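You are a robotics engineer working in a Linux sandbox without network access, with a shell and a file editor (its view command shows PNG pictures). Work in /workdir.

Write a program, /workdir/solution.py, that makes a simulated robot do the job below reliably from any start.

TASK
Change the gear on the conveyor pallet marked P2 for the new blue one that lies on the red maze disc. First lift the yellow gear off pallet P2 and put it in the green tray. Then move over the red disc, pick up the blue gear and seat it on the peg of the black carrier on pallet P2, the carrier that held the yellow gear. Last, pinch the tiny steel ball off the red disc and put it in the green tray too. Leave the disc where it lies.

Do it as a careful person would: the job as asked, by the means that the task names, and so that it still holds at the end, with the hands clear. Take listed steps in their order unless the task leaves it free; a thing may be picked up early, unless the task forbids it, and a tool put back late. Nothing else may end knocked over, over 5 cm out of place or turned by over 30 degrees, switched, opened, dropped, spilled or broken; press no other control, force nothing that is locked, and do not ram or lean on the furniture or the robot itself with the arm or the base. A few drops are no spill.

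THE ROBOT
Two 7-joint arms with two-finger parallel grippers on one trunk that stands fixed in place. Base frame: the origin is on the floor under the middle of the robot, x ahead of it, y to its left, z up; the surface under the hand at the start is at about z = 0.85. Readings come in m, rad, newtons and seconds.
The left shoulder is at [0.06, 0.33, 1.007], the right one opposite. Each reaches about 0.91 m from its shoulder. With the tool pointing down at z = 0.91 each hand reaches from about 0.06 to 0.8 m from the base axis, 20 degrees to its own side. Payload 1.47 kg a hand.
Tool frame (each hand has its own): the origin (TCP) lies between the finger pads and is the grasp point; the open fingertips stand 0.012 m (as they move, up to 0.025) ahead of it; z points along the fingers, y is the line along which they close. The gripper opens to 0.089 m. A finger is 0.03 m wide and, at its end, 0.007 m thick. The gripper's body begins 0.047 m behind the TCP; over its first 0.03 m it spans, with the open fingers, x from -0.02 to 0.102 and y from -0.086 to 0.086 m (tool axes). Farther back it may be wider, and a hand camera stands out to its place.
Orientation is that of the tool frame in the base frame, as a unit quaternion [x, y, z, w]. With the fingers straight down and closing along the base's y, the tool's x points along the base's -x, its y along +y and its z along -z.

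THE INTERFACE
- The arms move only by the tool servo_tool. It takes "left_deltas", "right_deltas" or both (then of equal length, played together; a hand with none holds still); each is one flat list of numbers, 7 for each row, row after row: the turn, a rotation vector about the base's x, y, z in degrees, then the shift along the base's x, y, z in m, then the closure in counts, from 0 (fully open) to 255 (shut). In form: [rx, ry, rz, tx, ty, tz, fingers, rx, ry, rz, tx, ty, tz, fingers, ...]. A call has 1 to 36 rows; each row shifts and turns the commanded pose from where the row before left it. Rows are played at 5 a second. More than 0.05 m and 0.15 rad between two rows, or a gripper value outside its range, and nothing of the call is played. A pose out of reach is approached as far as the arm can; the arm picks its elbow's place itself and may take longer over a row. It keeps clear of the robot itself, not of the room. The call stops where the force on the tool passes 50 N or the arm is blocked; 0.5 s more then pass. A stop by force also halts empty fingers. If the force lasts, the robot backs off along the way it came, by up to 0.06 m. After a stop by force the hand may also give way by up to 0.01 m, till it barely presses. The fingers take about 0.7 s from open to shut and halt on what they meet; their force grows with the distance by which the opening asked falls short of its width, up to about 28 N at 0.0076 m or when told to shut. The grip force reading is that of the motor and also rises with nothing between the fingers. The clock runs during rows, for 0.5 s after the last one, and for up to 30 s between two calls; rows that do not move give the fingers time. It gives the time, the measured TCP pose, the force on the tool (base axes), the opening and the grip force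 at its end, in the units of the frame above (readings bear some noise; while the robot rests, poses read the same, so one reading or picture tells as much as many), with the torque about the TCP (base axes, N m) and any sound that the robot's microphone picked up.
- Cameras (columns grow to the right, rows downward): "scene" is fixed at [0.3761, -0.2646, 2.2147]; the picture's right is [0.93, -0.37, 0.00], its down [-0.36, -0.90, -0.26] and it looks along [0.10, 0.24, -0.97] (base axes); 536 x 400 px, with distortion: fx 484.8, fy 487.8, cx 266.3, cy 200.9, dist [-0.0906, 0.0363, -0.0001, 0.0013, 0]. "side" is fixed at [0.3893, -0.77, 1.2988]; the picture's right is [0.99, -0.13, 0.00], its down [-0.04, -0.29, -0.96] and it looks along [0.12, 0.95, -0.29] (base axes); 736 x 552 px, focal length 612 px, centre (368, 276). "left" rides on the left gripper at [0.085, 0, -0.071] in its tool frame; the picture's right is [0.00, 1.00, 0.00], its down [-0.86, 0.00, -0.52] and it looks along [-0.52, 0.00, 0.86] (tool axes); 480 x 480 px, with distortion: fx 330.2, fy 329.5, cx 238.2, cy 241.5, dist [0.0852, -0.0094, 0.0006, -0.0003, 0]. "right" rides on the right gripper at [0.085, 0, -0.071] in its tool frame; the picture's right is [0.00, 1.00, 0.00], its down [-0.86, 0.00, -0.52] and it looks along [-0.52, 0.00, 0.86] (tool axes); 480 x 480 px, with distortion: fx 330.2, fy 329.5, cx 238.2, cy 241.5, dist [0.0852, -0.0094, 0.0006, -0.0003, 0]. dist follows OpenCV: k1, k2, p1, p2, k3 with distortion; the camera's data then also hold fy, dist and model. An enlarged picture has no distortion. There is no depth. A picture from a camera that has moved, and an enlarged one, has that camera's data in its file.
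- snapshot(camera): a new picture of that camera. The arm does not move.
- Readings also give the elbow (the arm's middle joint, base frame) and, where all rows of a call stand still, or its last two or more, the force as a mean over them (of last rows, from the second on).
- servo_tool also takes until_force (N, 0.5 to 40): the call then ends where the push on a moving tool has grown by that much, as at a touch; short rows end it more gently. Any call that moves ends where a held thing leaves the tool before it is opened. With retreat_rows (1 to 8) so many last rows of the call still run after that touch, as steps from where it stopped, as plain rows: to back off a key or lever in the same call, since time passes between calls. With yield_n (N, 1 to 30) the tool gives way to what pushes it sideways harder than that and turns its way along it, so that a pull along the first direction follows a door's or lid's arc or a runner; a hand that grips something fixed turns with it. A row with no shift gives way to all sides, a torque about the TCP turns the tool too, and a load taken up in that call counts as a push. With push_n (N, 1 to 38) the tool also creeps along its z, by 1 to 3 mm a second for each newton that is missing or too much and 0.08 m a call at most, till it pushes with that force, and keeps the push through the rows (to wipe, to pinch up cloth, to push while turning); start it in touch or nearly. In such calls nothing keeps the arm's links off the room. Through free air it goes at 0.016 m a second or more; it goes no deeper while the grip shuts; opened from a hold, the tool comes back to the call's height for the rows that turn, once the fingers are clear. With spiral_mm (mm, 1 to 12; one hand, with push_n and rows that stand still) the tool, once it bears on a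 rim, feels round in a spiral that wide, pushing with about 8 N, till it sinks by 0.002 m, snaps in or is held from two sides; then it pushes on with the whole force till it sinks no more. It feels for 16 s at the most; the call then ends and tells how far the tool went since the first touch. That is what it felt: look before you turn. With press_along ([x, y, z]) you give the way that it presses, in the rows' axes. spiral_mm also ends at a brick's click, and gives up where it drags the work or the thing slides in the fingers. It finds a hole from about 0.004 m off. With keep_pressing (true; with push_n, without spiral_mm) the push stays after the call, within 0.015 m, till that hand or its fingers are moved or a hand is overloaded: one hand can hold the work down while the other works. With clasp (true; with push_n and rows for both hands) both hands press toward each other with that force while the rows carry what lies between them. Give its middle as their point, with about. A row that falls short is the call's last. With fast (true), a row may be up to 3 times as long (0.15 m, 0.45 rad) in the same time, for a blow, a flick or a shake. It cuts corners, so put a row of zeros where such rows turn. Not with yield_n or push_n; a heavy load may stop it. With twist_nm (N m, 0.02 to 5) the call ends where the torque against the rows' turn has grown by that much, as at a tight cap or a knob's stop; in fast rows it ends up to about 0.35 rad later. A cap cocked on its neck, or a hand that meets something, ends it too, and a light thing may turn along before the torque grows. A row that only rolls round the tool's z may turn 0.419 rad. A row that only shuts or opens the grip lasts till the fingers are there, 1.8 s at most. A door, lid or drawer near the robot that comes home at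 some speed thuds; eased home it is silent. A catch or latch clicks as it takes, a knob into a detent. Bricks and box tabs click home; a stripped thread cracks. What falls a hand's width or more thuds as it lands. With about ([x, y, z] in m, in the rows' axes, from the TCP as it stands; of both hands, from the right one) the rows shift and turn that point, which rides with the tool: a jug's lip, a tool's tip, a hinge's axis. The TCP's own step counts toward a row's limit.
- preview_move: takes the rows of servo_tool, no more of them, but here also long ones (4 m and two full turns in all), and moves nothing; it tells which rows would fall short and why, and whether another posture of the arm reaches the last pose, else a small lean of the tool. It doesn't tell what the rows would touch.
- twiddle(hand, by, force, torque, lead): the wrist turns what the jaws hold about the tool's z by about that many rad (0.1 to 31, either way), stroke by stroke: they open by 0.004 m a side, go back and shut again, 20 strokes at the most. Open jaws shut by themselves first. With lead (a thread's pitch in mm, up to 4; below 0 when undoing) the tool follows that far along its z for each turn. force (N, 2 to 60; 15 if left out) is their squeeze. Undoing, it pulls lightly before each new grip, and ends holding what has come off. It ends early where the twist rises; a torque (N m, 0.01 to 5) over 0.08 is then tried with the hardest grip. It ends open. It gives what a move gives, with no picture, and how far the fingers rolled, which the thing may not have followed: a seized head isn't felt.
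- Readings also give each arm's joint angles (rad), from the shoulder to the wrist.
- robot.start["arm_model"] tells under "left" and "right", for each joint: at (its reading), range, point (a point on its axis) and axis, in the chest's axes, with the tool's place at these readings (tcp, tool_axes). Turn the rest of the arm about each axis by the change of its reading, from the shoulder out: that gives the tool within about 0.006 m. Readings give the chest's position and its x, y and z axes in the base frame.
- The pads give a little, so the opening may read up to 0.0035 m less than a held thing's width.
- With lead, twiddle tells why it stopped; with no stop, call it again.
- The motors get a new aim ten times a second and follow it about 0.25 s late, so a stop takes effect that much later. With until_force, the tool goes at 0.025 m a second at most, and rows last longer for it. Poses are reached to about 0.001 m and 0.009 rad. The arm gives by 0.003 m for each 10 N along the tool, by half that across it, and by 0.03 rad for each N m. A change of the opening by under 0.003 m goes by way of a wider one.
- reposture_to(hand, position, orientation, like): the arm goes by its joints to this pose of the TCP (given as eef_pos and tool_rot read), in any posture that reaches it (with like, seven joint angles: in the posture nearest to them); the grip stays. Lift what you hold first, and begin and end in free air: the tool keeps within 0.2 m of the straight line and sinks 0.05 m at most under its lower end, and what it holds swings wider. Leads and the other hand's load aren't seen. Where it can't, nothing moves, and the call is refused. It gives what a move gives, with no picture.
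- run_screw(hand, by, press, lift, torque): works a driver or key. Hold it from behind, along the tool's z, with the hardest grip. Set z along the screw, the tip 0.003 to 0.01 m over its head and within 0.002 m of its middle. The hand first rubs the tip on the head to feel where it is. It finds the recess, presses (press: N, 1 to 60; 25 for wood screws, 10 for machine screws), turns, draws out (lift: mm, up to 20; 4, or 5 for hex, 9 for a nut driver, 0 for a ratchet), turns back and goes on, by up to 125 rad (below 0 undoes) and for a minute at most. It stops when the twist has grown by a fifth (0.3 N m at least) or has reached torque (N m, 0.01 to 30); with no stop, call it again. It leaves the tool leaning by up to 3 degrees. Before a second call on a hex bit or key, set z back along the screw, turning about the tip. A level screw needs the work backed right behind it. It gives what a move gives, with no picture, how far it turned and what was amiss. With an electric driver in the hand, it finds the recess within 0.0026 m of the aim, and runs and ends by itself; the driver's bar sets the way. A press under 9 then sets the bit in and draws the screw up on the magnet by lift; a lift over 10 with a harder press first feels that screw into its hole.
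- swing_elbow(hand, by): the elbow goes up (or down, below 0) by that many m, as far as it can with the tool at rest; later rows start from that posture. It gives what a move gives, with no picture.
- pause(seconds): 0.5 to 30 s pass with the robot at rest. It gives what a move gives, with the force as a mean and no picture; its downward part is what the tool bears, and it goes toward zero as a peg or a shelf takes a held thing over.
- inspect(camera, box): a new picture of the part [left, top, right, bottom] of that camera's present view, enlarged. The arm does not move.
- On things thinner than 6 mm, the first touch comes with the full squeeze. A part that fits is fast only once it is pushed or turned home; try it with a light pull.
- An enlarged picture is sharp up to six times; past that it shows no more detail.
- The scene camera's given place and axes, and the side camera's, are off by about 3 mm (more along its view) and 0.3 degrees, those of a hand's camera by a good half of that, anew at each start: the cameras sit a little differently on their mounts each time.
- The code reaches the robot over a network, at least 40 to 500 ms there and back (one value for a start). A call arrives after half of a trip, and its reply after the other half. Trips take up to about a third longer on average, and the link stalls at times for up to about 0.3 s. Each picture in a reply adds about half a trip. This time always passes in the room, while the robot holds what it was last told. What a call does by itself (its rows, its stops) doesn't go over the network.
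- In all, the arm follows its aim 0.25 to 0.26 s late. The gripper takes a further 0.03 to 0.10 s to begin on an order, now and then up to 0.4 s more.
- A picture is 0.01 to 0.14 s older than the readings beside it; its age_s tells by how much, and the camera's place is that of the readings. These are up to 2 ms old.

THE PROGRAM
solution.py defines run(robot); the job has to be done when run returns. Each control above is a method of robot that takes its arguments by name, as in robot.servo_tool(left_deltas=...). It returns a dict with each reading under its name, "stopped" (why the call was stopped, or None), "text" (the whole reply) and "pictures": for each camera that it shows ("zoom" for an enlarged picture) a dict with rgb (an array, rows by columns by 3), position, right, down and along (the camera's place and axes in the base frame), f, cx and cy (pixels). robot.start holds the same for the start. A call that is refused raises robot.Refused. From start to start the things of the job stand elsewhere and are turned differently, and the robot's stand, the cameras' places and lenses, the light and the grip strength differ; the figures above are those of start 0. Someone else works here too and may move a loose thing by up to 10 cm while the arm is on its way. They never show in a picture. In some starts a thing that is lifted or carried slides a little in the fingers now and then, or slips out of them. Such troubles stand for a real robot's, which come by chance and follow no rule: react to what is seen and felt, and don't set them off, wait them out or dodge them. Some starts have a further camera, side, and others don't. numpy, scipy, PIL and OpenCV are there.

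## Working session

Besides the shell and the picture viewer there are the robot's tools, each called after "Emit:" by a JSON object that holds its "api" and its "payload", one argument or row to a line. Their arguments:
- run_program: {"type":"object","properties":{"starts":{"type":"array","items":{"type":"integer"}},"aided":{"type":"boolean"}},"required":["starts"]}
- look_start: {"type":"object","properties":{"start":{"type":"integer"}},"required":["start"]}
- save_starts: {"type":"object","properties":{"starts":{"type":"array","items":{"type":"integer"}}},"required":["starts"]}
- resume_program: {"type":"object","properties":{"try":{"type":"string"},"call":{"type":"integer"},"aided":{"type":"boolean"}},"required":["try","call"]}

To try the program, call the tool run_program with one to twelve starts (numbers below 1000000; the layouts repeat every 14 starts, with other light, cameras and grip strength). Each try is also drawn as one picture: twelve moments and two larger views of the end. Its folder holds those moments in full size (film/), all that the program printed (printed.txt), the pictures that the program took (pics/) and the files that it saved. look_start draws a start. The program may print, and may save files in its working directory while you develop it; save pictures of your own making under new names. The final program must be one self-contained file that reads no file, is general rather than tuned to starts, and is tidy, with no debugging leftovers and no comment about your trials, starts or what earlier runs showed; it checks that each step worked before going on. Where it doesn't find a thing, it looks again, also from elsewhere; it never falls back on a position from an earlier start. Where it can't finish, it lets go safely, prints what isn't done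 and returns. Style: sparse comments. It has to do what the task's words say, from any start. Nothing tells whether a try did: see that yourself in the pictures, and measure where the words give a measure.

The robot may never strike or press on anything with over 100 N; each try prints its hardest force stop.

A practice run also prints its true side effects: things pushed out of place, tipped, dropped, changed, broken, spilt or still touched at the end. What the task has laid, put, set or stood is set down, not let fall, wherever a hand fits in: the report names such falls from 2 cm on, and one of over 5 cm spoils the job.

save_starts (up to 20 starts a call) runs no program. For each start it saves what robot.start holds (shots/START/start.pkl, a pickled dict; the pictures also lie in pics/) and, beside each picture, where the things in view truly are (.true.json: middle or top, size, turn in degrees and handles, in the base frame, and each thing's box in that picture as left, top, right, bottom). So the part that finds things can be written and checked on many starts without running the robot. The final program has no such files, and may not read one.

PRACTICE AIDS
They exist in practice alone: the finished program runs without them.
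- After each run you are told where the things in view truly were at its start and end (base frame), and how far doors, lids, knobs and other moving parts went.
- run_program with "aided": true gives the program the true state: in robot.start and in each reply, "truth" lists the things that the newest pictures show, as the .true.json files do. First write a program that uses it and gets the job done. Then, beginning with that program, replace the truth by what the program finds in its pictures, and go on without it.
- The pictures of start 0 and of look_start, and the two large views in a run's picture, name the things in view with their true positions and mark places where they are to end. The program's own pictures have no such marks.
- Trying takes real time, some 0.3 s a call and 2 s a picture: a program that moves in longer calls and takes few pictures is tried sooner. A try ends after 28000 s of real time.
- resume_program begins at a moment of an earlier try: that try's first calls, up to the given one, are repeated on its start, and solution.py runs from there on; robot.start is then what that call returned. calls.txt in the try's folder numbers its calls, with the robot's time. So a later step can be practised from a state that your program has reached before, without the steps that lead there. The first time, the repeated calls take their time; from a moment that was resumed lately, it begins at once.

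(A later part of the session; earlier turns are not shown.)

View /workdir/runs/002_start3/film.png

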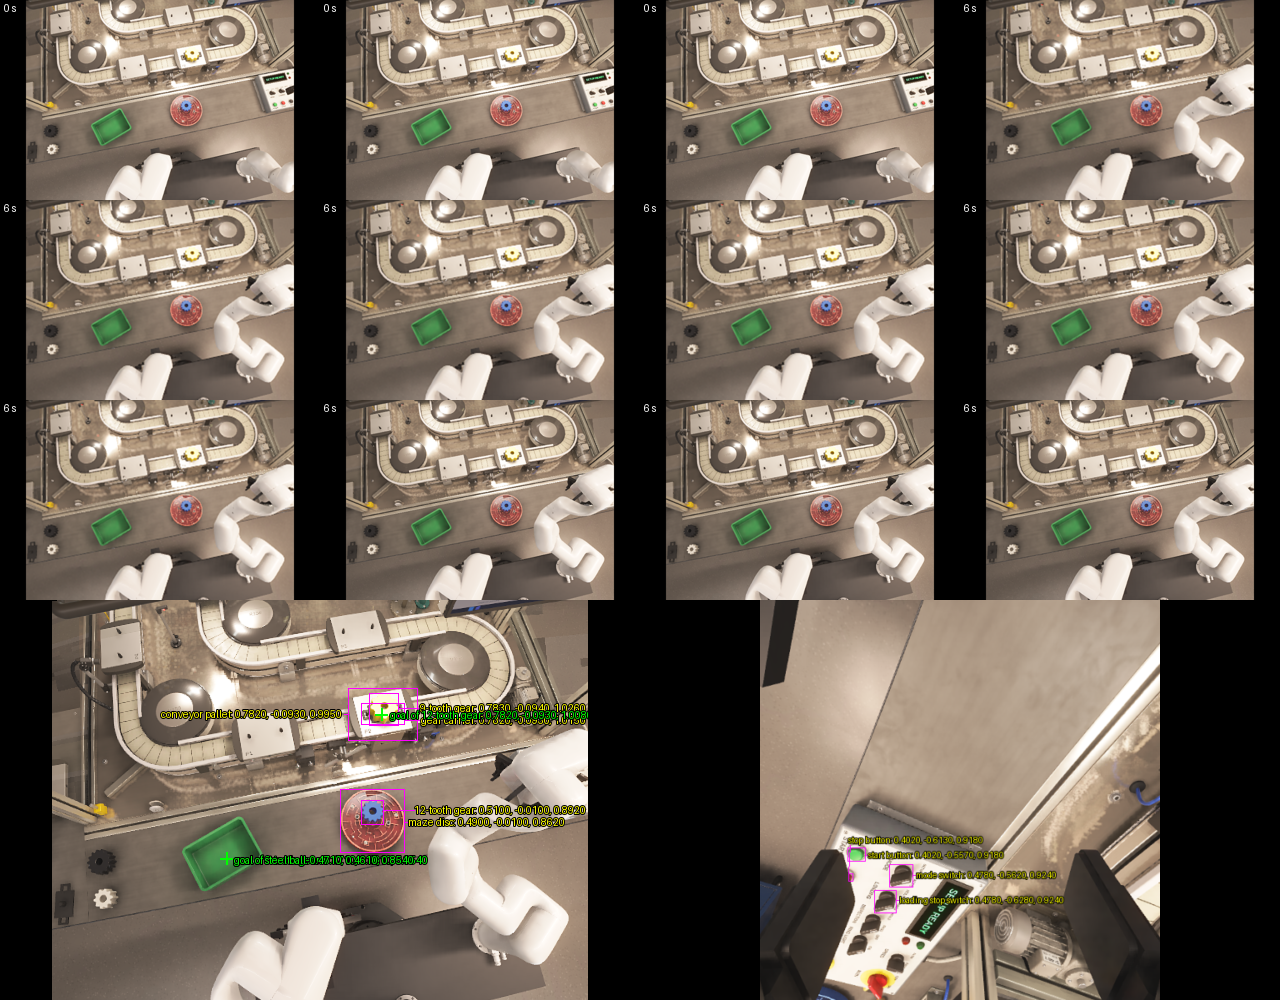

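```bash
cd /workdir; python3 - <<'E'
import pickle,numpy as np
for s in range(14):
    d=pickle.load(open(f'shots/{s}/start.pkl','rb'))
    print(s,d['left_joint angles'],d['right_joint angles'],d['right_elbow'])
    p=d['pictures']['right']; print('    ',p['f'],p['cx'],p['cy'],p.get('dist'),p.get('model'),'|',d['pictures']['scene']['f'],d['pictures']['scene'].get('dist'),d['pictures']['scene'].get('model'), d['pictures']['side'].get('model'))
    from scipy.spatial.transform import Rotation as Rot
    for h in('left','right'):
        R=Rot.from_quat(d[h+'_tool_rot']).as_matrix(); p=d['pictures'][h]
        print('    ',h,np.round(R.T@(p['position']-d[h+'_eef_pos']),4),np.round(R.T@p['along'],3),np.round(R.T@p['right'],3))
E
grep -o "right hand out of reach[^']*'[^']*'" runs/002_start3/printed.txt | head -3; grep -o "'right joints allow[^]]*]" runs/002_start3/printed.txt;  grep -o "t: \[[^]]*\]\]\"\?.*" runs/002_start3/printed.txt | tail -c 300
```

```text
0 [1.045, -0.269, -0.379, 1.445, -0.106, 1.946, -2.501] [1.145, -0.525, -0.435, 1.899, -0.215, 1.723, -2.412] [0.0349, -0.4375, 1.2827]
     330.2 238.2 241.5 [ 0.0852 -0.0094  0.0006 -0.0003  0.    ] radial | 484.8 [-0.0906  0.0363 -0.0001  0.0013  0.    ] radial None
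     left [ 0.0834  0.0006 -0.0704] [-0.517 -0.002  0.856] [-0.002  1.     0.001]
     right [ 0.0848  0.0006 -0.0711] [-0.517 -0.002  0.856] [-0.002  1.     0.001]
1 [1.038, -0.274, -0.353, 1.611, -0.096, 1.787, -2.464] [1.175, -0.616, -0.447, 1.923, -0.258, 1.78, -2.393] [0.0295, -0.4591, 1.2745]
     330.2 238.2 241.5 [ 0.0852 -0.0094  0.0006 -0.0003  0.    ] radial | 484.8 [-0.0906  0.0363 -0.0001  0.0013  0.    ] radial None
     left [ 0.0847  0.0009 -0.0705] [-0.517 -0.001  0.856] [-0.001  1.     0.001]
     right [ 0.0855  0.0004 -0.0712] [-0.517 -0.001  0.856] [-0.     1.     0.001]
2 [1.197, -0.527, -0.452, 1.737, -0.232, 1.878, -2.414] [1.115, -0.384, -0.412, 1.742, -0.154, 1.752, -2.438] [0.0513, -0.3991, 1.2966]
     330.2 238.2 241.5 [ 0.0852 -0.0094  0.0006 -0.0003  0.    ] radial | 481.3 [-0.0906  0.0363 -0.0001  0.0013  0.    ] radial None
     left [ 0.0841  0.0004 -0.0704] [-0.517 -0.001  0.856] [-0.002  1.     0.   ]
     right [ 0.0847  0.0003 -0.0708] [-0.517 -0.001  0.856] [-0.002  1.     0.   ]
3 [0.929, -0.689, -0.148, 1.77, -0.106, 2.054, -2.377] [-1.063, -0.194, 0.504, 1.539, 0.096, 1.772, 2.594] [0.0791, -0.3074, 1.3041]
     330.2 238.2 241.5 [ 0.0852 -0.0094  0.0006 -0.0003  0.    ] radial | 388.8 [-0.0906  0.0363 -0.0001  0.0013  0.    ] radial None
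     left [ 0.0853 -0.0014 -0.0702] [-0.517  0.001  0.856] [ 0.001  1.    -0.001]
     right [ 0.0853 -0.0008 -0.0709] [-0.518  0.001  0.856] [ 0.001  1.    -0.   ]
4 [0.721, -0.572, -0.199, 1.859, -0.112, 1.845, -2.618] [-0.674, -0.093, 0.136, 1.333, 0.014, 1.901, 2.608] [0.0855, -0.34, 1.3042]
     330.2 238.2 241.5 [ 0.0852 -0.0094  0.0006 -0.0003  0.    ] radial | 327.9 [-0.0906  0.0363 -0.0001  0.0013  0.    ] radial None
     left [ 0.0846  0.0015 -0.0706] [-0.518 -0.003  0.856] [-0.001  1.     0.003]
     right [ 0.0852  0.0006 -0.0711] [-0.518 -0.003  0.856] [-0.001  1.     0.003]
5 [0.97, -0.274, -0.314, 1.531, -0.087, 1.871, -2.501] [-0.611, -0.187, -0.192, 1.593, -0.037, 1.731, 2.335] [0.0497, -0.3359, 1.3057]
     330.2 238.2 241.5 [ 0.0852 -0.0094  0.0006 -0.0003  0.    ] radial | 484.8 [-0.0906  0.0363 -0.0001  0.0013  0.    ] radial None
     left [ 0.0865 -0.0006 -0.0705] [-0.518 -0.001  0.855] [-0.001  1.     0.   ]
     right [ 0.0856 -0.0005 -0.0711] [-0.518 -0.001  0.855] [-0.001  1.     0.001]
6 [1.251, -0.503, -0.489, 1.756, -0.236, 1.831, -2.389] [-0.463, 0.18, -0.25, 1.34, 0.044, 1.628, 2.436] [0.1483, -0.3869, 1.2848]
     330.2 238.2 241.5 [ 0.0852 -0.0094  0.0006 -0.0003  0.    ] radial | 484.8 [-0.0906  0.0363 -0.0001  0.0013  0.    ] radial None
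     left [ 0.0862 -0.0004 -0.0704] [-0.516  0.     0.856] [-0.  1.  0.]
     right [ 0.0854 -0.0005 -0.0708] [-0.516  0.     0.857] [ 0.  1. -0.]
7 [1.052, -0.469, -0.377, 1.799, -0.169, 1.78, -2.463] [0.983, -0.291, -0.312, 1.637, -0.091, 1.78, -2.478] [0.052, -0.3719, 1.302]
     330.2 238.2 241.5 [ 0.0852 -0.0094  0.0006 -0.0003  0.    ] radial | 484.8 [-0.0906  0.0363 -0.0001  0.0013  0.    ] radial None
     left [ 0.0848 -0.0008 -0.0702] [-0.516 -0.001  0.856] [-0.     1.     0.001]
     right [ 0.0847 -0.0003 -0.0709] [-0.517  0.     0.856] [0.001 1.    0.   ]
8 [0.908, -0.192, -0.251, 1.477, -0.049, 1.852, -2.494] [-0.552, -0.175, -0.197, 1.555, -0.033, 1.756, 2.389] [0.0553, -0.3395, 1.3027]
     330.2 238.2 241.5 [ 0.0852 -0.0094  0.0006 -0.0003  0.    ] radial | 474.4 [-0.0906  0.0363 -0.0001  0.0013  0.    ] radial None
     left [ 0.0837  0.001  -0.0705] [-0.518 -0.002  0.856] [-0.     1.     0.002]
     right [ 0.0849  0.0006 -0.071 ] [-0.518 -0.002  0.856] [-0.     1.     0.003]
9 [0.705, -0.234, 0.051, 1.412, 0.012, 1.963, -2.382] [-0.77, -0.15, -0.005, 1.494, -0.002, 1.798, 2.367] [0.0628, -0.3355, 1.3053]
     330.2 238.2 241.5 [ 0.0852 -0.0094  0.0006 -0.0003  0.    ] radial | 484.8 [-0.0906  0.0363 -0.0001  0.0013  0.    ] radial None
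     left [ 0.0866 -0.0008 -0.0705] [-0.517 -0.     0.856] [-0.001  1.    -0.   ]
     right [ 0.085  -0.0003 -0.0713] [-0.517 -0.     0.856] [-0.001  1.    -0.   ]
10 [1.1, -0.452, -0.401, 1.599, -0.185, 1.957, -2.478] [-0.874, -0.164, 0.295, 1.511, 0.049, 1.785, 2.569] [0.0735, -0.3232, 1.3044]
     330.2 238.2 241.5 [ 0.0852 -0.0094  0.0006 -0.0003  0.    ] radial | 471.8 [-0.0906  0.0363 -0.0001  0.0013  0.    ] radial None
     left [ 0.0863 -0.0008 -0.0706] [-0.517 -0.     0.856] [-0.001  1.    -0.001]
     right [ 0.0852 -0.0003 -0.0711] [-0.518  0.     0.856] [-0.  1. -0.]
11 [1.395, -0.672, -0.545, 1.876, -0.342, 1.847, -2.286] [-0.805, -0.241, 0.148, 1.805, 0.035, 1.574, 2.482] [0.0529, -0.3092, 1.3057]
     330.2 238.2 241.5 [ 0.0852 -0.0094  0.0006 -0.0003  0.    ] radial | 467.1 [-0.0906  0.0363 -0.0001  0.0013  0.    ] radial None
     left [ 0.0848 -0.0014 -0.0707] [-0.516  0.     0.856] [0. 1. 0.]
     right [ 0.0845 -0.0004 -0.0712] [-0.516 -0.     0.857] [0. 1. 0.]
12 [1.15, -0.408, -0.435, 1.524, -0.185, 1.986, -2.47] [-0.468, 0.206, -0.206, 1.243, 0.042, 1.698, 2.477] [0.1526, -0.3898, 1.2862]
     330.2 238.2 241.5 [ 0.0852 -0.0094  0.0006 -0.0003  0.    ] radial | 484.8 [-0.0906  0.0363 -0.0001  0.0013  0.    ] radial None
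     left [ 0.0853 -0.0016 -0.0704] [-0.517  0.001  0.856] [-0.001  1.    -0.001]
     right [ 0.0847 -0.0003 -0.0711] [-0.517  0.001  0.856] [-0.001  1.    -0.001]
13 [1.318, -0.375, -0.543, 1.464, -0.209, 1.993, -2.423] [-0.483, 0.246, -0.222, 1.122, 0.054, 1.778, 2.454] [0.1604, -0.3963, 1.279]
     330.2 238.2 241.5 [ 0.0852 -0.0094  0.0006 -0.0003  0.    ] radial | 479.7 [-0.0906  0.0363 -0.0001  0.0013  0.    ] radial None
     left [ 0.084  -0.0009 -0.0704] [-0.517 -0.001  0.856] [-0.001  1.     0.001]
     right [ 0.0844  0.0001 -0.0714] [-0.517 -0.001  0.856] [-0.001  1.     0.   ]
right hand out of reach, approached as far as the arm can: row 9 (row 9: the arm would meet the robot's body; short by 0.015 m and 0.087 rad)\nright joints allow a turn about the tool'
right hand out of reach, approached as far as the arm can': "row 9 (row 9: the arm would meet the robot'
```

```bash
cd /workdir; cat > dev/lib0.py <<'E'
import numpy as np, cv2, pickle
from scipy.spatial.transform import Rotation as Rot
SH={'left':np.array([.06,.33,1.007]),'right':np.array([.06,-.33,1.007])}
def wrap(a): return (a+180)%360-180
def tool_rot(az, tilt):
    a=np.radians(az); t=np.radians(tilt)
    h=np.array([np.cos(a),np.sin(a),0]); up=np.array([0,0,1.])
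    z=h*np.sin(t)-up*np.cos(t); x=h*np.cos(t)+up*np.sin(t)
    return np.column_stack([x,np.cross(z,x),z])
def bearing(h,p): return np.degrees(np.arctan2(p[1]-SH[h][1],p[0]-SH[h][0]))
class B:
    def __init__(s,robot):
        s.r=robot; s.last=robot.start; s.grip={'left':0,'right':0}; s.n=0
    def pos(s,h): return np.array(s.last[h+'_eef_pos'])
    def R(s,h): return Rot.from_quat(s.last[h+'_tool_rot']).as_matrix()
    def angles(s,h):
        R=s.R(h); az=np.degrees(np.arctan2(R[0,1],-R[1,1])); b=bearing(h,s.pos(h))
        return b+wrap(az-b), np.degrees(np.arctan2(R[2,0],-R[2,2]))
    def rows(s,h,p,az,tilt,step=0.04,ang=7.5):
        p0=s.pos(h); a0,t0=s.angles(h); d=np.array(p)-p0
        n=int(max(1,np.ceil(np.linalg.norm(d)/step),np.ceil(np.hypot(az-a0,tilt-t0)/ang)))
        R=s.R(h); rows=[]
        for i in range(1,n+1):
            Rn=tool_rot(a0+(az-a0)*i/n,t0+(tilt-t0)*i/n)
            rows.append(list(np.degrees(Rot.from_matrix(Rn@R.T).as_rotvec()))+list(d/n)+[s.grip[h]]); R=Rn
        return rows
    def play(s,h,rows,**k):
        for i in range(0,len(rows),36):
            s.last=s.r.servo_tool(**{h+'_deltas':[float(v) for r in rows[i:i+36] for v in r]},**k)
            ex={k:v for k,v in s.last.items() if not k.startswith(('left_','right_','chest','time_s','text','pictures','truth')) and v}
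            if ex: print('   NOTE',ex)
            if s.last['stopped']: break
        return s.last
    def move(s,h,p,az=None,tilt=None,step=0.04,**k):
        a0,t0=s.angles(h); az=a0 if az is None else az; tilt=t0 if tilt is None else tilt
        s.play(h,s.rows(h,p,az,tilt,step),**k); R=tool_rot(az,tilt)
        print(h,np.round(p,4),'err',np.round(s.pos(h)-p,4),np.round(np.degrees(Rot.from_matrix(s.R(h)@R.T).as_rotvec()),2),s.last[h+'_joint angles'],'F',s.last[h+'_force'],'w',s.last[h+'_gripper_width'],'t',s.last['time_s'])
    def fingers(s,h,c):
        s.grip[h]=c; s.play(h,[[0]*6+[c]]*1); print('grip',c,s.last[h+'_gripper_width'],s.last[h+'_grasp_force'],s.pos(h),s.last[h+'_force'])
    def save(s,name,rep):
        pickle.dump({'rep':rep,'last':{k:v for k,v in s.last.items() if k!='pictures'}},open(name+'.pkl','wb'))
    def snap(s,cam,name):
        rep=s.r.snapshot(camera=cam); s.save(name,rep); return rep
    def zoom(s,cam,box,name):
        rep=s.r.inspect(camera=cam,box=[int(np.clip(b,0,480)) for b in box]); s.save(name,rep); return rep
def proj(pic,P):
    d=np.array(P)-pic['position']; z=d@pic['along']; x=d@pic['right']/z; y=d@pic['down']/z
    if 'dist' in pic:
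        k1,k2,p1,p2,k3=pic['dist']; r2=x*x+y*y; g=1+k1*r2+k2*r2**2+k3*r2**3
        x,y=x*g+2*p1*x*y+p2*(r2+2*x*x),y*g+p1*(r2+2*y*y)+2*p2*x*y
    return np.array([pic['f']*x+pic['cx'],pic.get('fy',pic['f'])*y+pic['cy']]).T
def truth(rep): return {t['name']:t for t in rep['truth']}
E
cat dev/lib0.py > solution.py; cat >> solution.py <<'E'
def run(robot):
    b=B(robot); T=truth(robot.start)
    Y=np.array(T['9-tooth gear']['centre']); G=np.array(T['12-tooth gear']['centre'])
    h='right'; az=bearing(h,Y)
    p=np.array([0.5,-0.25,1.15])
    b.move(h,p,az,20)
    print(list(b.last['pictures']))
    b.move(h,Y+[-0.05,-0.015,0.1],az,33)
    rep=b.snap('right','y')
    u=proj(rep['pictures']['right'],Y)
    rep=b.zoom('right',[u[0]-100,u[1]-100,u[0]+100,u[1]+100],'yz'); print({k:v for k,v in rep['pictures']['zoom'].items() if k!='rgb'},rep['pictures']['zoom']['rgb'].shape, rep['text'])
    b.snap('scene','s');b.snap('side','sd')
    b.move(h,G+[-0.04,0,0.25])
    b.move(h,G+[-0.06,-0.01,0.10])
    rep=b.snap('right','g')
    u=proj(rep['pictures']['right'],G+[-0.02,0,-0.02])
    rep=b.zoom('right',[u[0]-160,u[1]-160,u[0]+160,u[1]+160],'gz')
    print(truth(rep).get('steel ball'))
    for c in (50,100,150,200,220,240,255,0): 
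        b.fingers(h,c); b.snap('right','f%d'%c)
    rep=robot.preview_move(right_deltas=[0,0,0,0.1,0,0,0]*5); print(rep['text'])
    rep=robot.preview_move(right_deltas=[0,0,0,0.1,0,0,0]); print(rep['text'])
E
```

```text
(no output)
```

Emit:
{"api": "run_program", "payload": {
  "starts": [3],
  "aided": true
}}

```text
start 3: the program ran to its end; ended at 31 s after 28 calls; force stops 0; side effects: none; picture: runs/003_start3/film.png
truly, at the start (base frame, m): 9-tooth gear middle [0.783, -0.094, 1.026], turned -73.0 degrees; good tray top [0.471, 0.461, 0.854], turned 110.0 degrees; 12-tooth gear middle [0.51, -0.01, 0.892], turned -90.0 degrees; carrier top [0.782, -0.093, 1.008], turned -90.0 degrees; start button middle [0.402, -0.557, 0.918], slid to -0.0 (shut 0.0, open 0.004); mode switch middle [0.478, -0.562, 0.924], turned to 0.0 degrees (shut 0.0, open 90.0); stop button middle [0.402, -0.613, 0.918], slid to -0.0 (shut 0.0, open 0.004); loading stop switch middle [0.478, -0.628, 0.924], turned to 0.0 degrees (shut 0.0, open 90.0); jog button middle [0.402, -0.669, 0.918], slid to -0.0 (shut 0.0, open 0.004); inspection stop switch middle [0.478, -0.694, 0.924], turned to 0.0 degrees (shut 0.0, open 90.0); check button middle [0.402, -0.725, 0.918], slid to -0.0 (shut 0.0, open 0.004); ring light switch middle [0.478, -0.76, 0.924], turned to 0.0 degrees (shut 0.0, open 90.0); reset button middle [0.402, -0.781, 0.918], slid to -0.0 (shut 0.0, open 0.004); speed dial middle [0.562, -0.782, 0.924], turned to 90.0 degrees (shut 0.0, open 180.0); emergency stop middle [0.425, -0.865, 0.946], slid to 0.0 (shut 0.0, open 0.009)
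truly, at the end (base frame, m): 9-tooth gear middle [0.783, -0.094, 1.026], turned -73.0 degrees; good tray top [0.471, 0.461, 0.854], turned 110.0 degrees; 12-tooth gear middle [0.51, -0.01, 0.892], turned -90.0 degrees; carrier top [0.782, -0.093, 1.008], turned -90.0 degrees; steel ball middle [0.449, 0.063, 0.878], turned -54.0 degrees; maze disc middle [0.49, -0.01, 0.862], turned -90.0 degrees; conveyor pallet middle [0.782, -0.093, 0.995], turned -90.0 degrees; gear carrier middle [0.782, -0.093, 1.015], turned -90.0 degrees; conveyor pallet middle [0.783, 0.267, 0.995], turned -90.0 degrees
truly, parts that move: start button slides from 0 (shut) to 4 (open) mm: -0 at the start, -0 to -0 on the way, -0 at the end; mode switch turns from 0 (shut) to 90 (open) degrees: 0 at the start, 0 to 0 on the way, 0 at the end; stop button slides from 0 (shut) to 4 (open) mm: -0 at the start, -0 to -0 on the way, -0 at the end; loading stop switch turns from 0 (shut) to 90 (open) degrees: 0 at the start, 0 to 0 on the way, 0 at the end; jog button slides from 0 (shut) to 4 (open) mm: -0 at the start, -0 to -0 on the way, -0 at the end; inspection stop switch turns from 0 (shut) to 90 (open) degrees: 0 at the start, 0 to 0 on the way, 0 at the end; check button slides from 0 (shut) to 4 (open) mm: -0 at the start, -0 to -0 on the way, -0 at the end; ring light switch turns from 0 (shut) to 90 (open) degrees: 0 at the start, 0 to 0 on the way, 0 at the end
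0.225, 1.187, -0.311] F [-0.7, 0.5, -0.1] w 0.0888 t 6.2
[]
   NOTE {"right joints allow a turn about the tool's z of": [3.142, -3.491]}
right [ 0.733 -0.109  1.126] err [ 0.0005 -0.0017  0.0006] [-0.1  -0.18 -0.24] [-0.033, 0.428, 0.473, 1.297, -0.272, 0.888, 0.143] F [-0.2, -0.3, 0.4] w 0.0888 t 9.2
{'position': array([ 0.7646, -0.1009,  1.2328]), 'right': array([ 0.3087, -0.9511,  0.002 ]), 'down': array([-0.9505, -0.3086, -0.0341]), 'along': array([ 0.033 ,  0.0085, -0.9994]), 'f': 797.4, 'cx': 247.4, 'cy': 288.5, 'age_s': 0.028} (480, 480, 3) 2.41 times; it has an f, cx and cy of its own
   NOTE {"right joints allow a turn about the tool's z of": [3.316, -3.665]}
right [ 0.47  -0.01   1.142] err [ 0.0003  0.0015 -0.0005] [0.04 0.24 0.06] [0.007, -0.312, 0.637, 2.016, -0.01, 0.836, 0.365] F [-0.6, -0.2, 1.0] w 0.0888 t 13.8
   NOTE {"right joints allow a turn about the tool's z of": [3.316, -3.84]}
right [ 0.45  -0.02   0.992] err [-0.0001 -0.0006 -0.0024] [0.11 0.   0.02] [-0.017, -0.297, 0.721, 2.433, -0.077, 0.401, 0.487] F [-0.7, 0.4, -0.2] w 0.0888 t 15.4
{'name': 'steel ball', 'centre': [0.449, 0.063, 0.878], 'size': [0.008, 0.008, 0.008], 'yaw': -54.0, 'tilt': 0, 'foot_top_z': [0.874, 0.882]}
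   NOTE {"right joints allow a turn about the tool's z of": [3.316, -3.84]}
grip 50 0.0721 0.1 [ 0.4499 -0.021   0.9894] [-0.6, -0.4, 0.6]
   NOTE {"right joints allow a turn about the tool's z of": [3.316, -3.84]}
grip 100 0.0541 0.0 [ 0.4499 -0.021   0.9894] [-0.9, -1.3, -0.2]
   NOTE {"right joints allow a turn about the tool's z of": [3.316, -3.84]}
grip 150 0.0369 0.0 [ 0.4499 -0.021   0.9894] [0.6, 0.4, 0.8]
   NOTE {"right joints allow a turn about the tool's z of": [3.316, -3.84]}
grip 200 0.019 0.0 [ 0.4499 -0.021   0.9894] [0.0, 1.4, 0.6]
   NOTE {"right joints allow a turn about the tool's z of": [3.316, -3.84]}
grip 220 0.0123 0.1 [ 0.4499 -0.021   0.9894] [0.1, -0.5, -0.3]
   NOTE {"right joints allow a turn about the tool's z of": [3.316, -3.84]}
grip 240 0.006 0.1 [ 0.4499 -0.021   0.9894] [0.3, -0.2, 0.0]
   NOTE {"right joints allow a turn about the tool's z of": [3.316, -3.84]}
grip 255 0.0 22.1 [ 0.4499 -0.021   0.9894] [0.0, 0.1, -0.1]
   NOTE {"right joints allow a turn about the tool's z of": [3.316, -3.84]}
grip 0 0.0889 0.2 [ 0.45   -0.021   0.9894] [-0.6, 0.3, 0.2]
right hand would fall short: row 4, 5 (row 4: the arm is stretched; short by 0.022 m and 0.0 rad; no clear posture reaches the last pose from here)
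every row is in reach
```

```bash
cd /workdir; cat > dev/mont.py <<'E'
import sys,pickle
from PIL import Image
import numpy as np
def load(f):
    if f.endswith('.pkl'):
        d=pickle.load(open(f,'rb')); d=d.get('rep',d); return Image.fromarray(np.asarray(list(d['pictures'].values())[0]['rgb']))
    return Image.open(f).convert('RGB')
out,n,sc=sys.argv[1],int(sys.argv[2]),float(sys.argv[3])
ims=[load(f) for f in sys.argv[4:]]
ims=[i.resize((int(i.size[0]*sc),int(i.size[1]*sc)),Image.LANCZOS) for i in ims]
w=max(i.size[0] for i in ims);h=max(i.size[1] for i in ims)
M=Image.new('RGB',(w*n,h*((len(ims)+n-1)//n)))
for k,i in enumerate(ims): M.paste(i,((k%n)*w,(k//n)*h))
M.save(out)
E
R=runs/003_start3; head -4 $R/printed.txt; python3 dev/mont.py pics/a.png 3 1.2 $R/{y,yz,g,gz,f200,sd}.pkl
```

```text
   NOTE {"right joints allow a turn about the tool's z of": [4.014, -2.967]}
right [ 0.5  -0.25  1.15] err [-0.0005  0.0002 -0.0012] [0.12 0.06 0.41] [-0.255, -0.386, 0.319, 1.991, 0.225, 1.187, -0.311] F [-0.7, 0.5, -0.1] w 0.0888 t 6.2
[]
   NOTE {"right joints allow a turn about the tool's z of": [3.142, -3.491]}
```

View /workdir/pics/a.png

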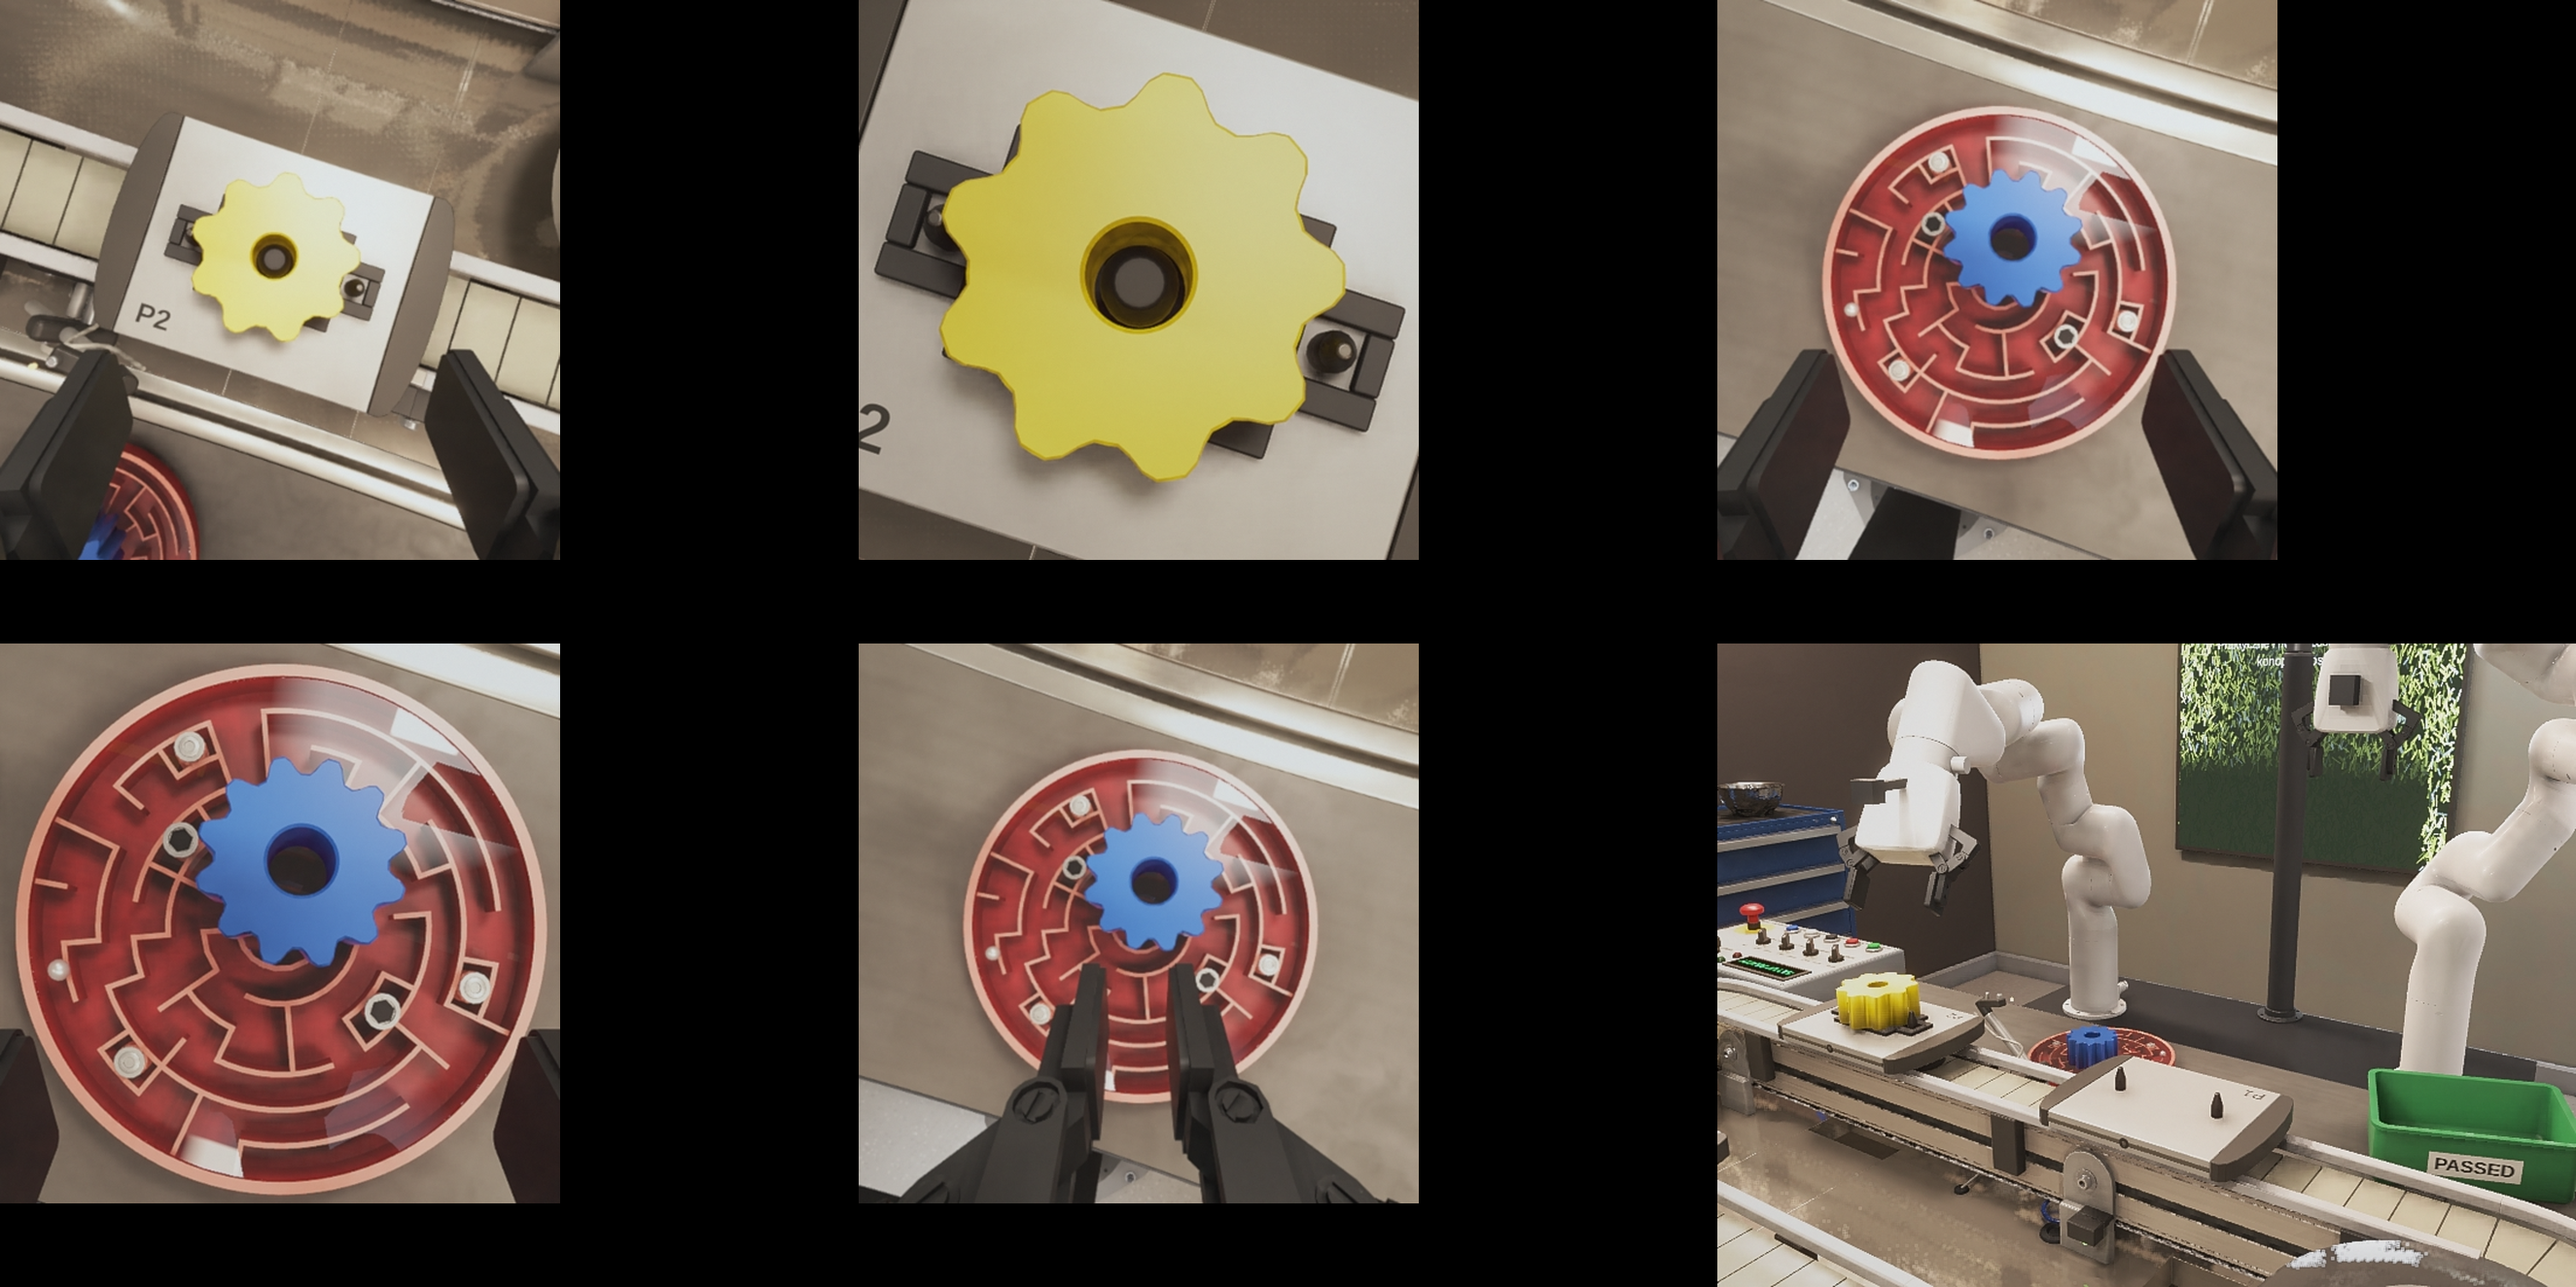

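```bash
cd /workdir; python3 - <<'E'
import pickle,numpy as np,cv2,sys
sys.path.insert(0,'dev')
from lib0 import *
tiles=[]
for s in range(14):
    d=pickle.load(open(f'shots/{s}/start.pkl','rb'))
    h='left'; p=d['pictures'][h]; R=Rot.from_quat(d[h+'_tool_rot']).as_matrix(); t=np.array(d[h+'_eef_pos']); w=d[h+'_gripper_width']
    row=[]
    for sy in (-1,1):
        u=proj(p,t+R@[0.015,sy*w/2,0.012])
        c=(np.array([97,296]) if sy<0 else np.array([381,296]))
        im=cv2.resize(np.ascontiguousarray(p['rgb'][c[1]-12:c[1]+20,c[0]-22:c[0]+22]),None,fx=5,fy=5,interpolation=cv2.INTER_CUBIC)
        q=(u-c+[22,12]+.5)*5
        cv2.circle(im,(int(q[0]),int(q[1])),3,(255,0,0),-1); row.append(im)
    print(s,u.round(1))
    tiles.append(np.hstack(row))
tiles+= [tiles[0]*0]
cv2.imwrite('pics/a.png',np.vstack([np.hstack(tiles[i:i+3]) for i in range(0,15,3)])[...,::-1])
E
```

```text
0 [377.6 291.8]
1 [375.2 294.9]
2 [377.6 293.5]
3 [381.8 297.1]
4 [373.9 294.3]
5 [378.8 298.6]
6 [378.  299.1]
7 [381.5 296.2]
8 [376.1 292.3]
9 [379.4 299.4]
10 [379.6 298.5]
11 [382.3 295.1]
12 [382.6 296.4]
13 [381.7 293.4]
```

View /workdir/pics/a.png

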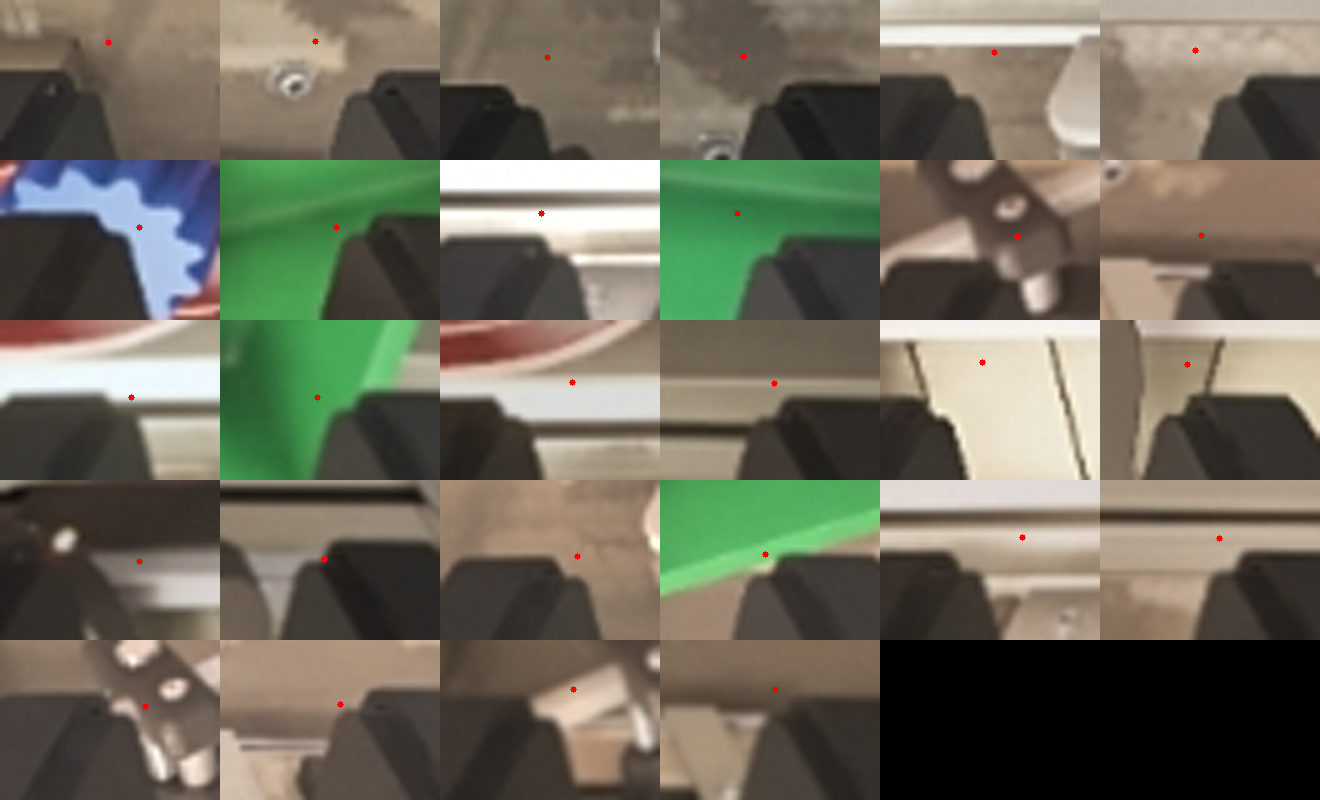

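```bash
cd /workdir; sed -i "s/'text','pictures','truth'))/'text','pictures','truth','right joints allow','left joints allow'))/; s/int(np.clip(b,0,480))/int(np.clip(b,0,480 if cam in ('left','right') else 999))/" dev/lib0.py
cat dev/lib0.py > solution.py; cat >> solution.py <<'E'
def run(robot):
    b=B(robot); T=truth(robot.start)
    h='right'; p=np.array([0.44,-0.2,1.14]); S=robot.start['pictures']['side']
    b.move('left',np.array([0.2,0.58,1.2]),60,0)
    def z(n):
        u=proj(S,b.pos(h)+[0,0,0.07]); b.zoom('side',[u[0]-150,u[1]-150,u[0]+150,u[1]+150],n)
    b.move(h,p,175,0); z('a')
    b.move(h,p,85,0); z('b')
    b.fingers(h,100); z('c')
    b.fingers(h,230); z('d')
    b.move(h,p,-5,0); z('e')
    b.fingers(h,0)
    b.snap('scene','sc')
    # yellow gear
    Y=np.array(T['9-tooth gear']['centre']); az=bearing(h,Y)
    b.move(h,Y+[0,0,0.08],37,22); b.snap(h,'y0')
    g=Y+[0,0,0.008]
    b.move(h,g+[0,0,0.04]); b.move(h,g+[0,0,0.04]); b.snap(h,'y1')
    b.move(h,g,until_force=6,step=0.005); b.snap(h,'y2')
    b.fingers(h,255); b.snap(h,'y3')
    b.move(h,g+[0,0,0.06],step=0.005); rep=b.snap(h,'y4'); print(truth(rep)['9-tooth gear'])
    print(b.r.pause(seconds=1)['right_force'])
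    b.move(h,g+[-0.08,-0.02,0.09]); b.snap(h,'y5')
    W=np.array(T['good tray']['top'])
    b.move(h,W+[-0.1,-0.1,0.22],70); b.snap(h,'y6')
    b.move(h,W+[0,0,0.12],89); b.snap(h,'y7'); b.snap('scene','y8')
    b.move(h,W+[0,0,0.04]); 
    b.move(h,W+[0,0,0.015],until_force=4,step=0.003); 
    b.fingers(h,0); rep=b.snap(h,'y9');print(truth(rep)['9-tooth gear'])
    b.move(h,W+[0,0,0.14]); rep=b.snap(h,'y10');print(truth(rep)['9-tooth gear'])
E
```

```text
(no output)
```

Emit:
{"api": "run_program", "payload": {
  "starts": [0],
  "aided": true
}}

```text
start 0: the program ran to its end; ended at 50 s after 38 calls; force stops 0; side effects: none; picture: runs/004_start0/film.png
truly, at the start (base frame, m): 9-tooth gear middle [0.733, -0.144, 1.026], turned -73.0 degrees; good tray top [0.511, 0.196, 0.854], turned 179.0 degrees; 12-tooth gear middle [0.46, -0.06, 0.892], turned -90.0 degrees; carrier top [0.732, -0.143, 1.008], turned -90.0 degrees; steel ball middle [0.402, -0.098, 0.878], turned -125.0 degrees; maze disc middle [0.44, -0.06, 0.862], turned -90.0 degrees; inspection stop finger middle [0.707, -0.23, 0.983], slid to -0.0 (shut 0.0, open 0.042); passed-parts tray middle [0.511, 0.196, 0.885], turned 179.0 degrees; gear carrier middle [0.732, -0.143, 1.015], turned -90.0 degrees; conveyor pallet middle [0.732, -0.143, 0.995], turned -90.0 degrees; loading stop finger middle [0.707, 0.13, 0.983], slid to -0.0 (shut 0.0, open 0.042)
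truly, at the end (base frame, m): 9-tooth gear middle [0.513, 0.197, 0.872], turned -21.0 degrees; good tray top [0.511, 0.196, 0.854], turned 179.0 degrees; 12-tooth gear middle [0.46, -0.06, 0.892], turned -90.0 degrees; carrier top [0.733, -0.143, 1.008], turned -90.0 degrees; steel ball middle [0.402, -0.098, 0.878], turned -125.0 degrees; passed-parts tray middle [0.511, 0.196, 0.885], turned 179.0 degrees; loading stop finger middle [0.707, 0.13, 0.983], slid to -0.0 (shut 0.0, open 0.042); conveyor pallet middle [0.733, 0.217, 0.995], turned -90.0 degrees; maze disc middle [0.44, -0.06, 0.862], turned -90.0 degrees; conveyor pallet middle [0.732, -0.143, 0.995], turned -90.0 degrees; gear carrier middle [0.733, -0.143, 1.016], turned -90.0 degrees; 10-tooth gear middle [0.36, 0.8, 0.868], turned 90.0 degrees
truly, parts that move: inspection stop finger slides from 0 (shut) to 42 (open) mm: -0 at the start, -0 to -0 on the way, -0 at the end; loading stop finger slides from 0 (shut) to 42 (open) mm: -0 at the start, -0 to -0 on the way, -0 at the end; right bend wheel turns from 0 (shut) to 360 (open) degrees: 0 at the start, 0 to 0 on the way, 0 at the end
-0.0002] [-0.02 -0.01  0.  ] [0.426, 0.548, -0.321, 1.129, 0.365, 1.159, -0.562] F [0.1, 0.4, 0.2] w 0.0888 t 24.7
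right [ 0.733 -0.144  1.074] err [-0.0003 -0.0008  0.0003] [-0.02 -0.01  0.  ] [0.426, 0.552, -0.321, 1.122, 0.365, 1.164, -0.56] F [-0.7, -0.6, -0.1] w 0.0888 t 25.6
right [ 0.733 -0.144  1.034] err [ 0.      0.0004 -0.0002] [-0.02 -0.01  0.  ] [0.44, 0.541, -0.309, 1.253, 0.37, 1.045, -0.585] F [-0.3, -0.1, 0.6] w 0.0888 t 28.2
grip 255 0.0824 27.4 [ 0.7331 -0.1437  1.0345] [0.3, -0.3, 2.1]
right [ 0.733 -0.144  1.094] err [-0.0007 -0.0001 -0.001 ] [0.41 0.31 0.14] [0.4, 0.562, -0.3, 1.051, 0.361, 1.222, -0.545] F [0.3, 0.0, -1.0] w 0.0824 t 34.1
{'name': '9-tooth gear', 'centre': [0.733, -0.145, 1.086], 'size': [0.083, 0.084, 0.037], 'yaw': -73.0, 'tilt': 1, 'foot_top_z': [1.067, 1.105]}
[-0.6, 0.3, 0.1]
right [ 0.653 -0.164  1.124] err [-0.0003  0.0013  0.0015] [-0.17 -0.15  0.  ] [0.497, 0.216, -0.319, 1.452, 0.251, 1.145, -0.52] F [0.2, -0.9, -1.3] w 0.0824 t 37.3
right [0.411 0.096 1.074] err [ 0.0003 -0.0008 -0.0026] [-0.12 -0.18 -0.36] [0.81, -0.03, 0.024, 1.897, 0.173, 0.922, -0.461] F [0.8, -0.8, -1.2] w 0.0824 t 40.0
right [0.511 0.196 0.974] err [-0.0009 -0.0002  0.0045] [0.2  0.26 0.06] [0.782, 0.569, 0.009, 1.328, 0.318, 0.988, -0.906] F [0.1, 0.1, -0.4] w 0.0824 t 42.7
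right [0.511 0.196 0.894] err [ 0.0003 -0.0005 -0.0015] [-0.33 -0.07  0.02] [0.771, 0.642, 0.035, 1.454, 0.335, 0.792, -0.965] F [0.8, -0.1, -0.7] w 0.0824 t 45.3
   NOTE {'stopped': "stopped in row 6 (right hand): the force on the tool changed by as much as was asked; the commanded pose now lies on the row's line, as far along as the tool got", 'stopped in row 6 (right hand)': "the force on the tool changed by as much as was asked; the commanded pose now lies on the row's line, as far along as the tool got"}
right [0.511 0.196 0.869] err [0.0015 0.0009 0.0115] [ 0.17 -0.25  0.05] [0.768, 0.66, 0.042, 1.461, 0.339, 0.764, -0.974] F [0.3, -0.6, 1.2] w 0.0824 t 47.3
grip 0 0.089 0.2 [0.5125 0.1968 0.8804] [-0.8, 0.1, -0.4]
{'name': '9-tooth gear', 'centre': [0.513, 0.197, 0.872], 'size': [0.083, 0.084, 0.037], 'yaw': -21.0, 'tilt': 0, 'foot_top_z': [0.854, 0.891]}
right [0.511 0.196 0.994] err [ 0.0015  0.     -0.0003] [ 0.24  0.18 -0.08] [0.756, 0.571, 0.04, 1.281, 0.288, 1.028, -0.885] F [-0.6, -0.9, -0.8] w 0.089 t 49.9
{'name': '9-tooth gear', 'centre': [0.513, 0.197, 0.872], 'size': [0.083, 0.084, 0.037], 'yaw': -21.0, 'tilt': 0, 'foot_top_z': [0.854, 0.891]}
```

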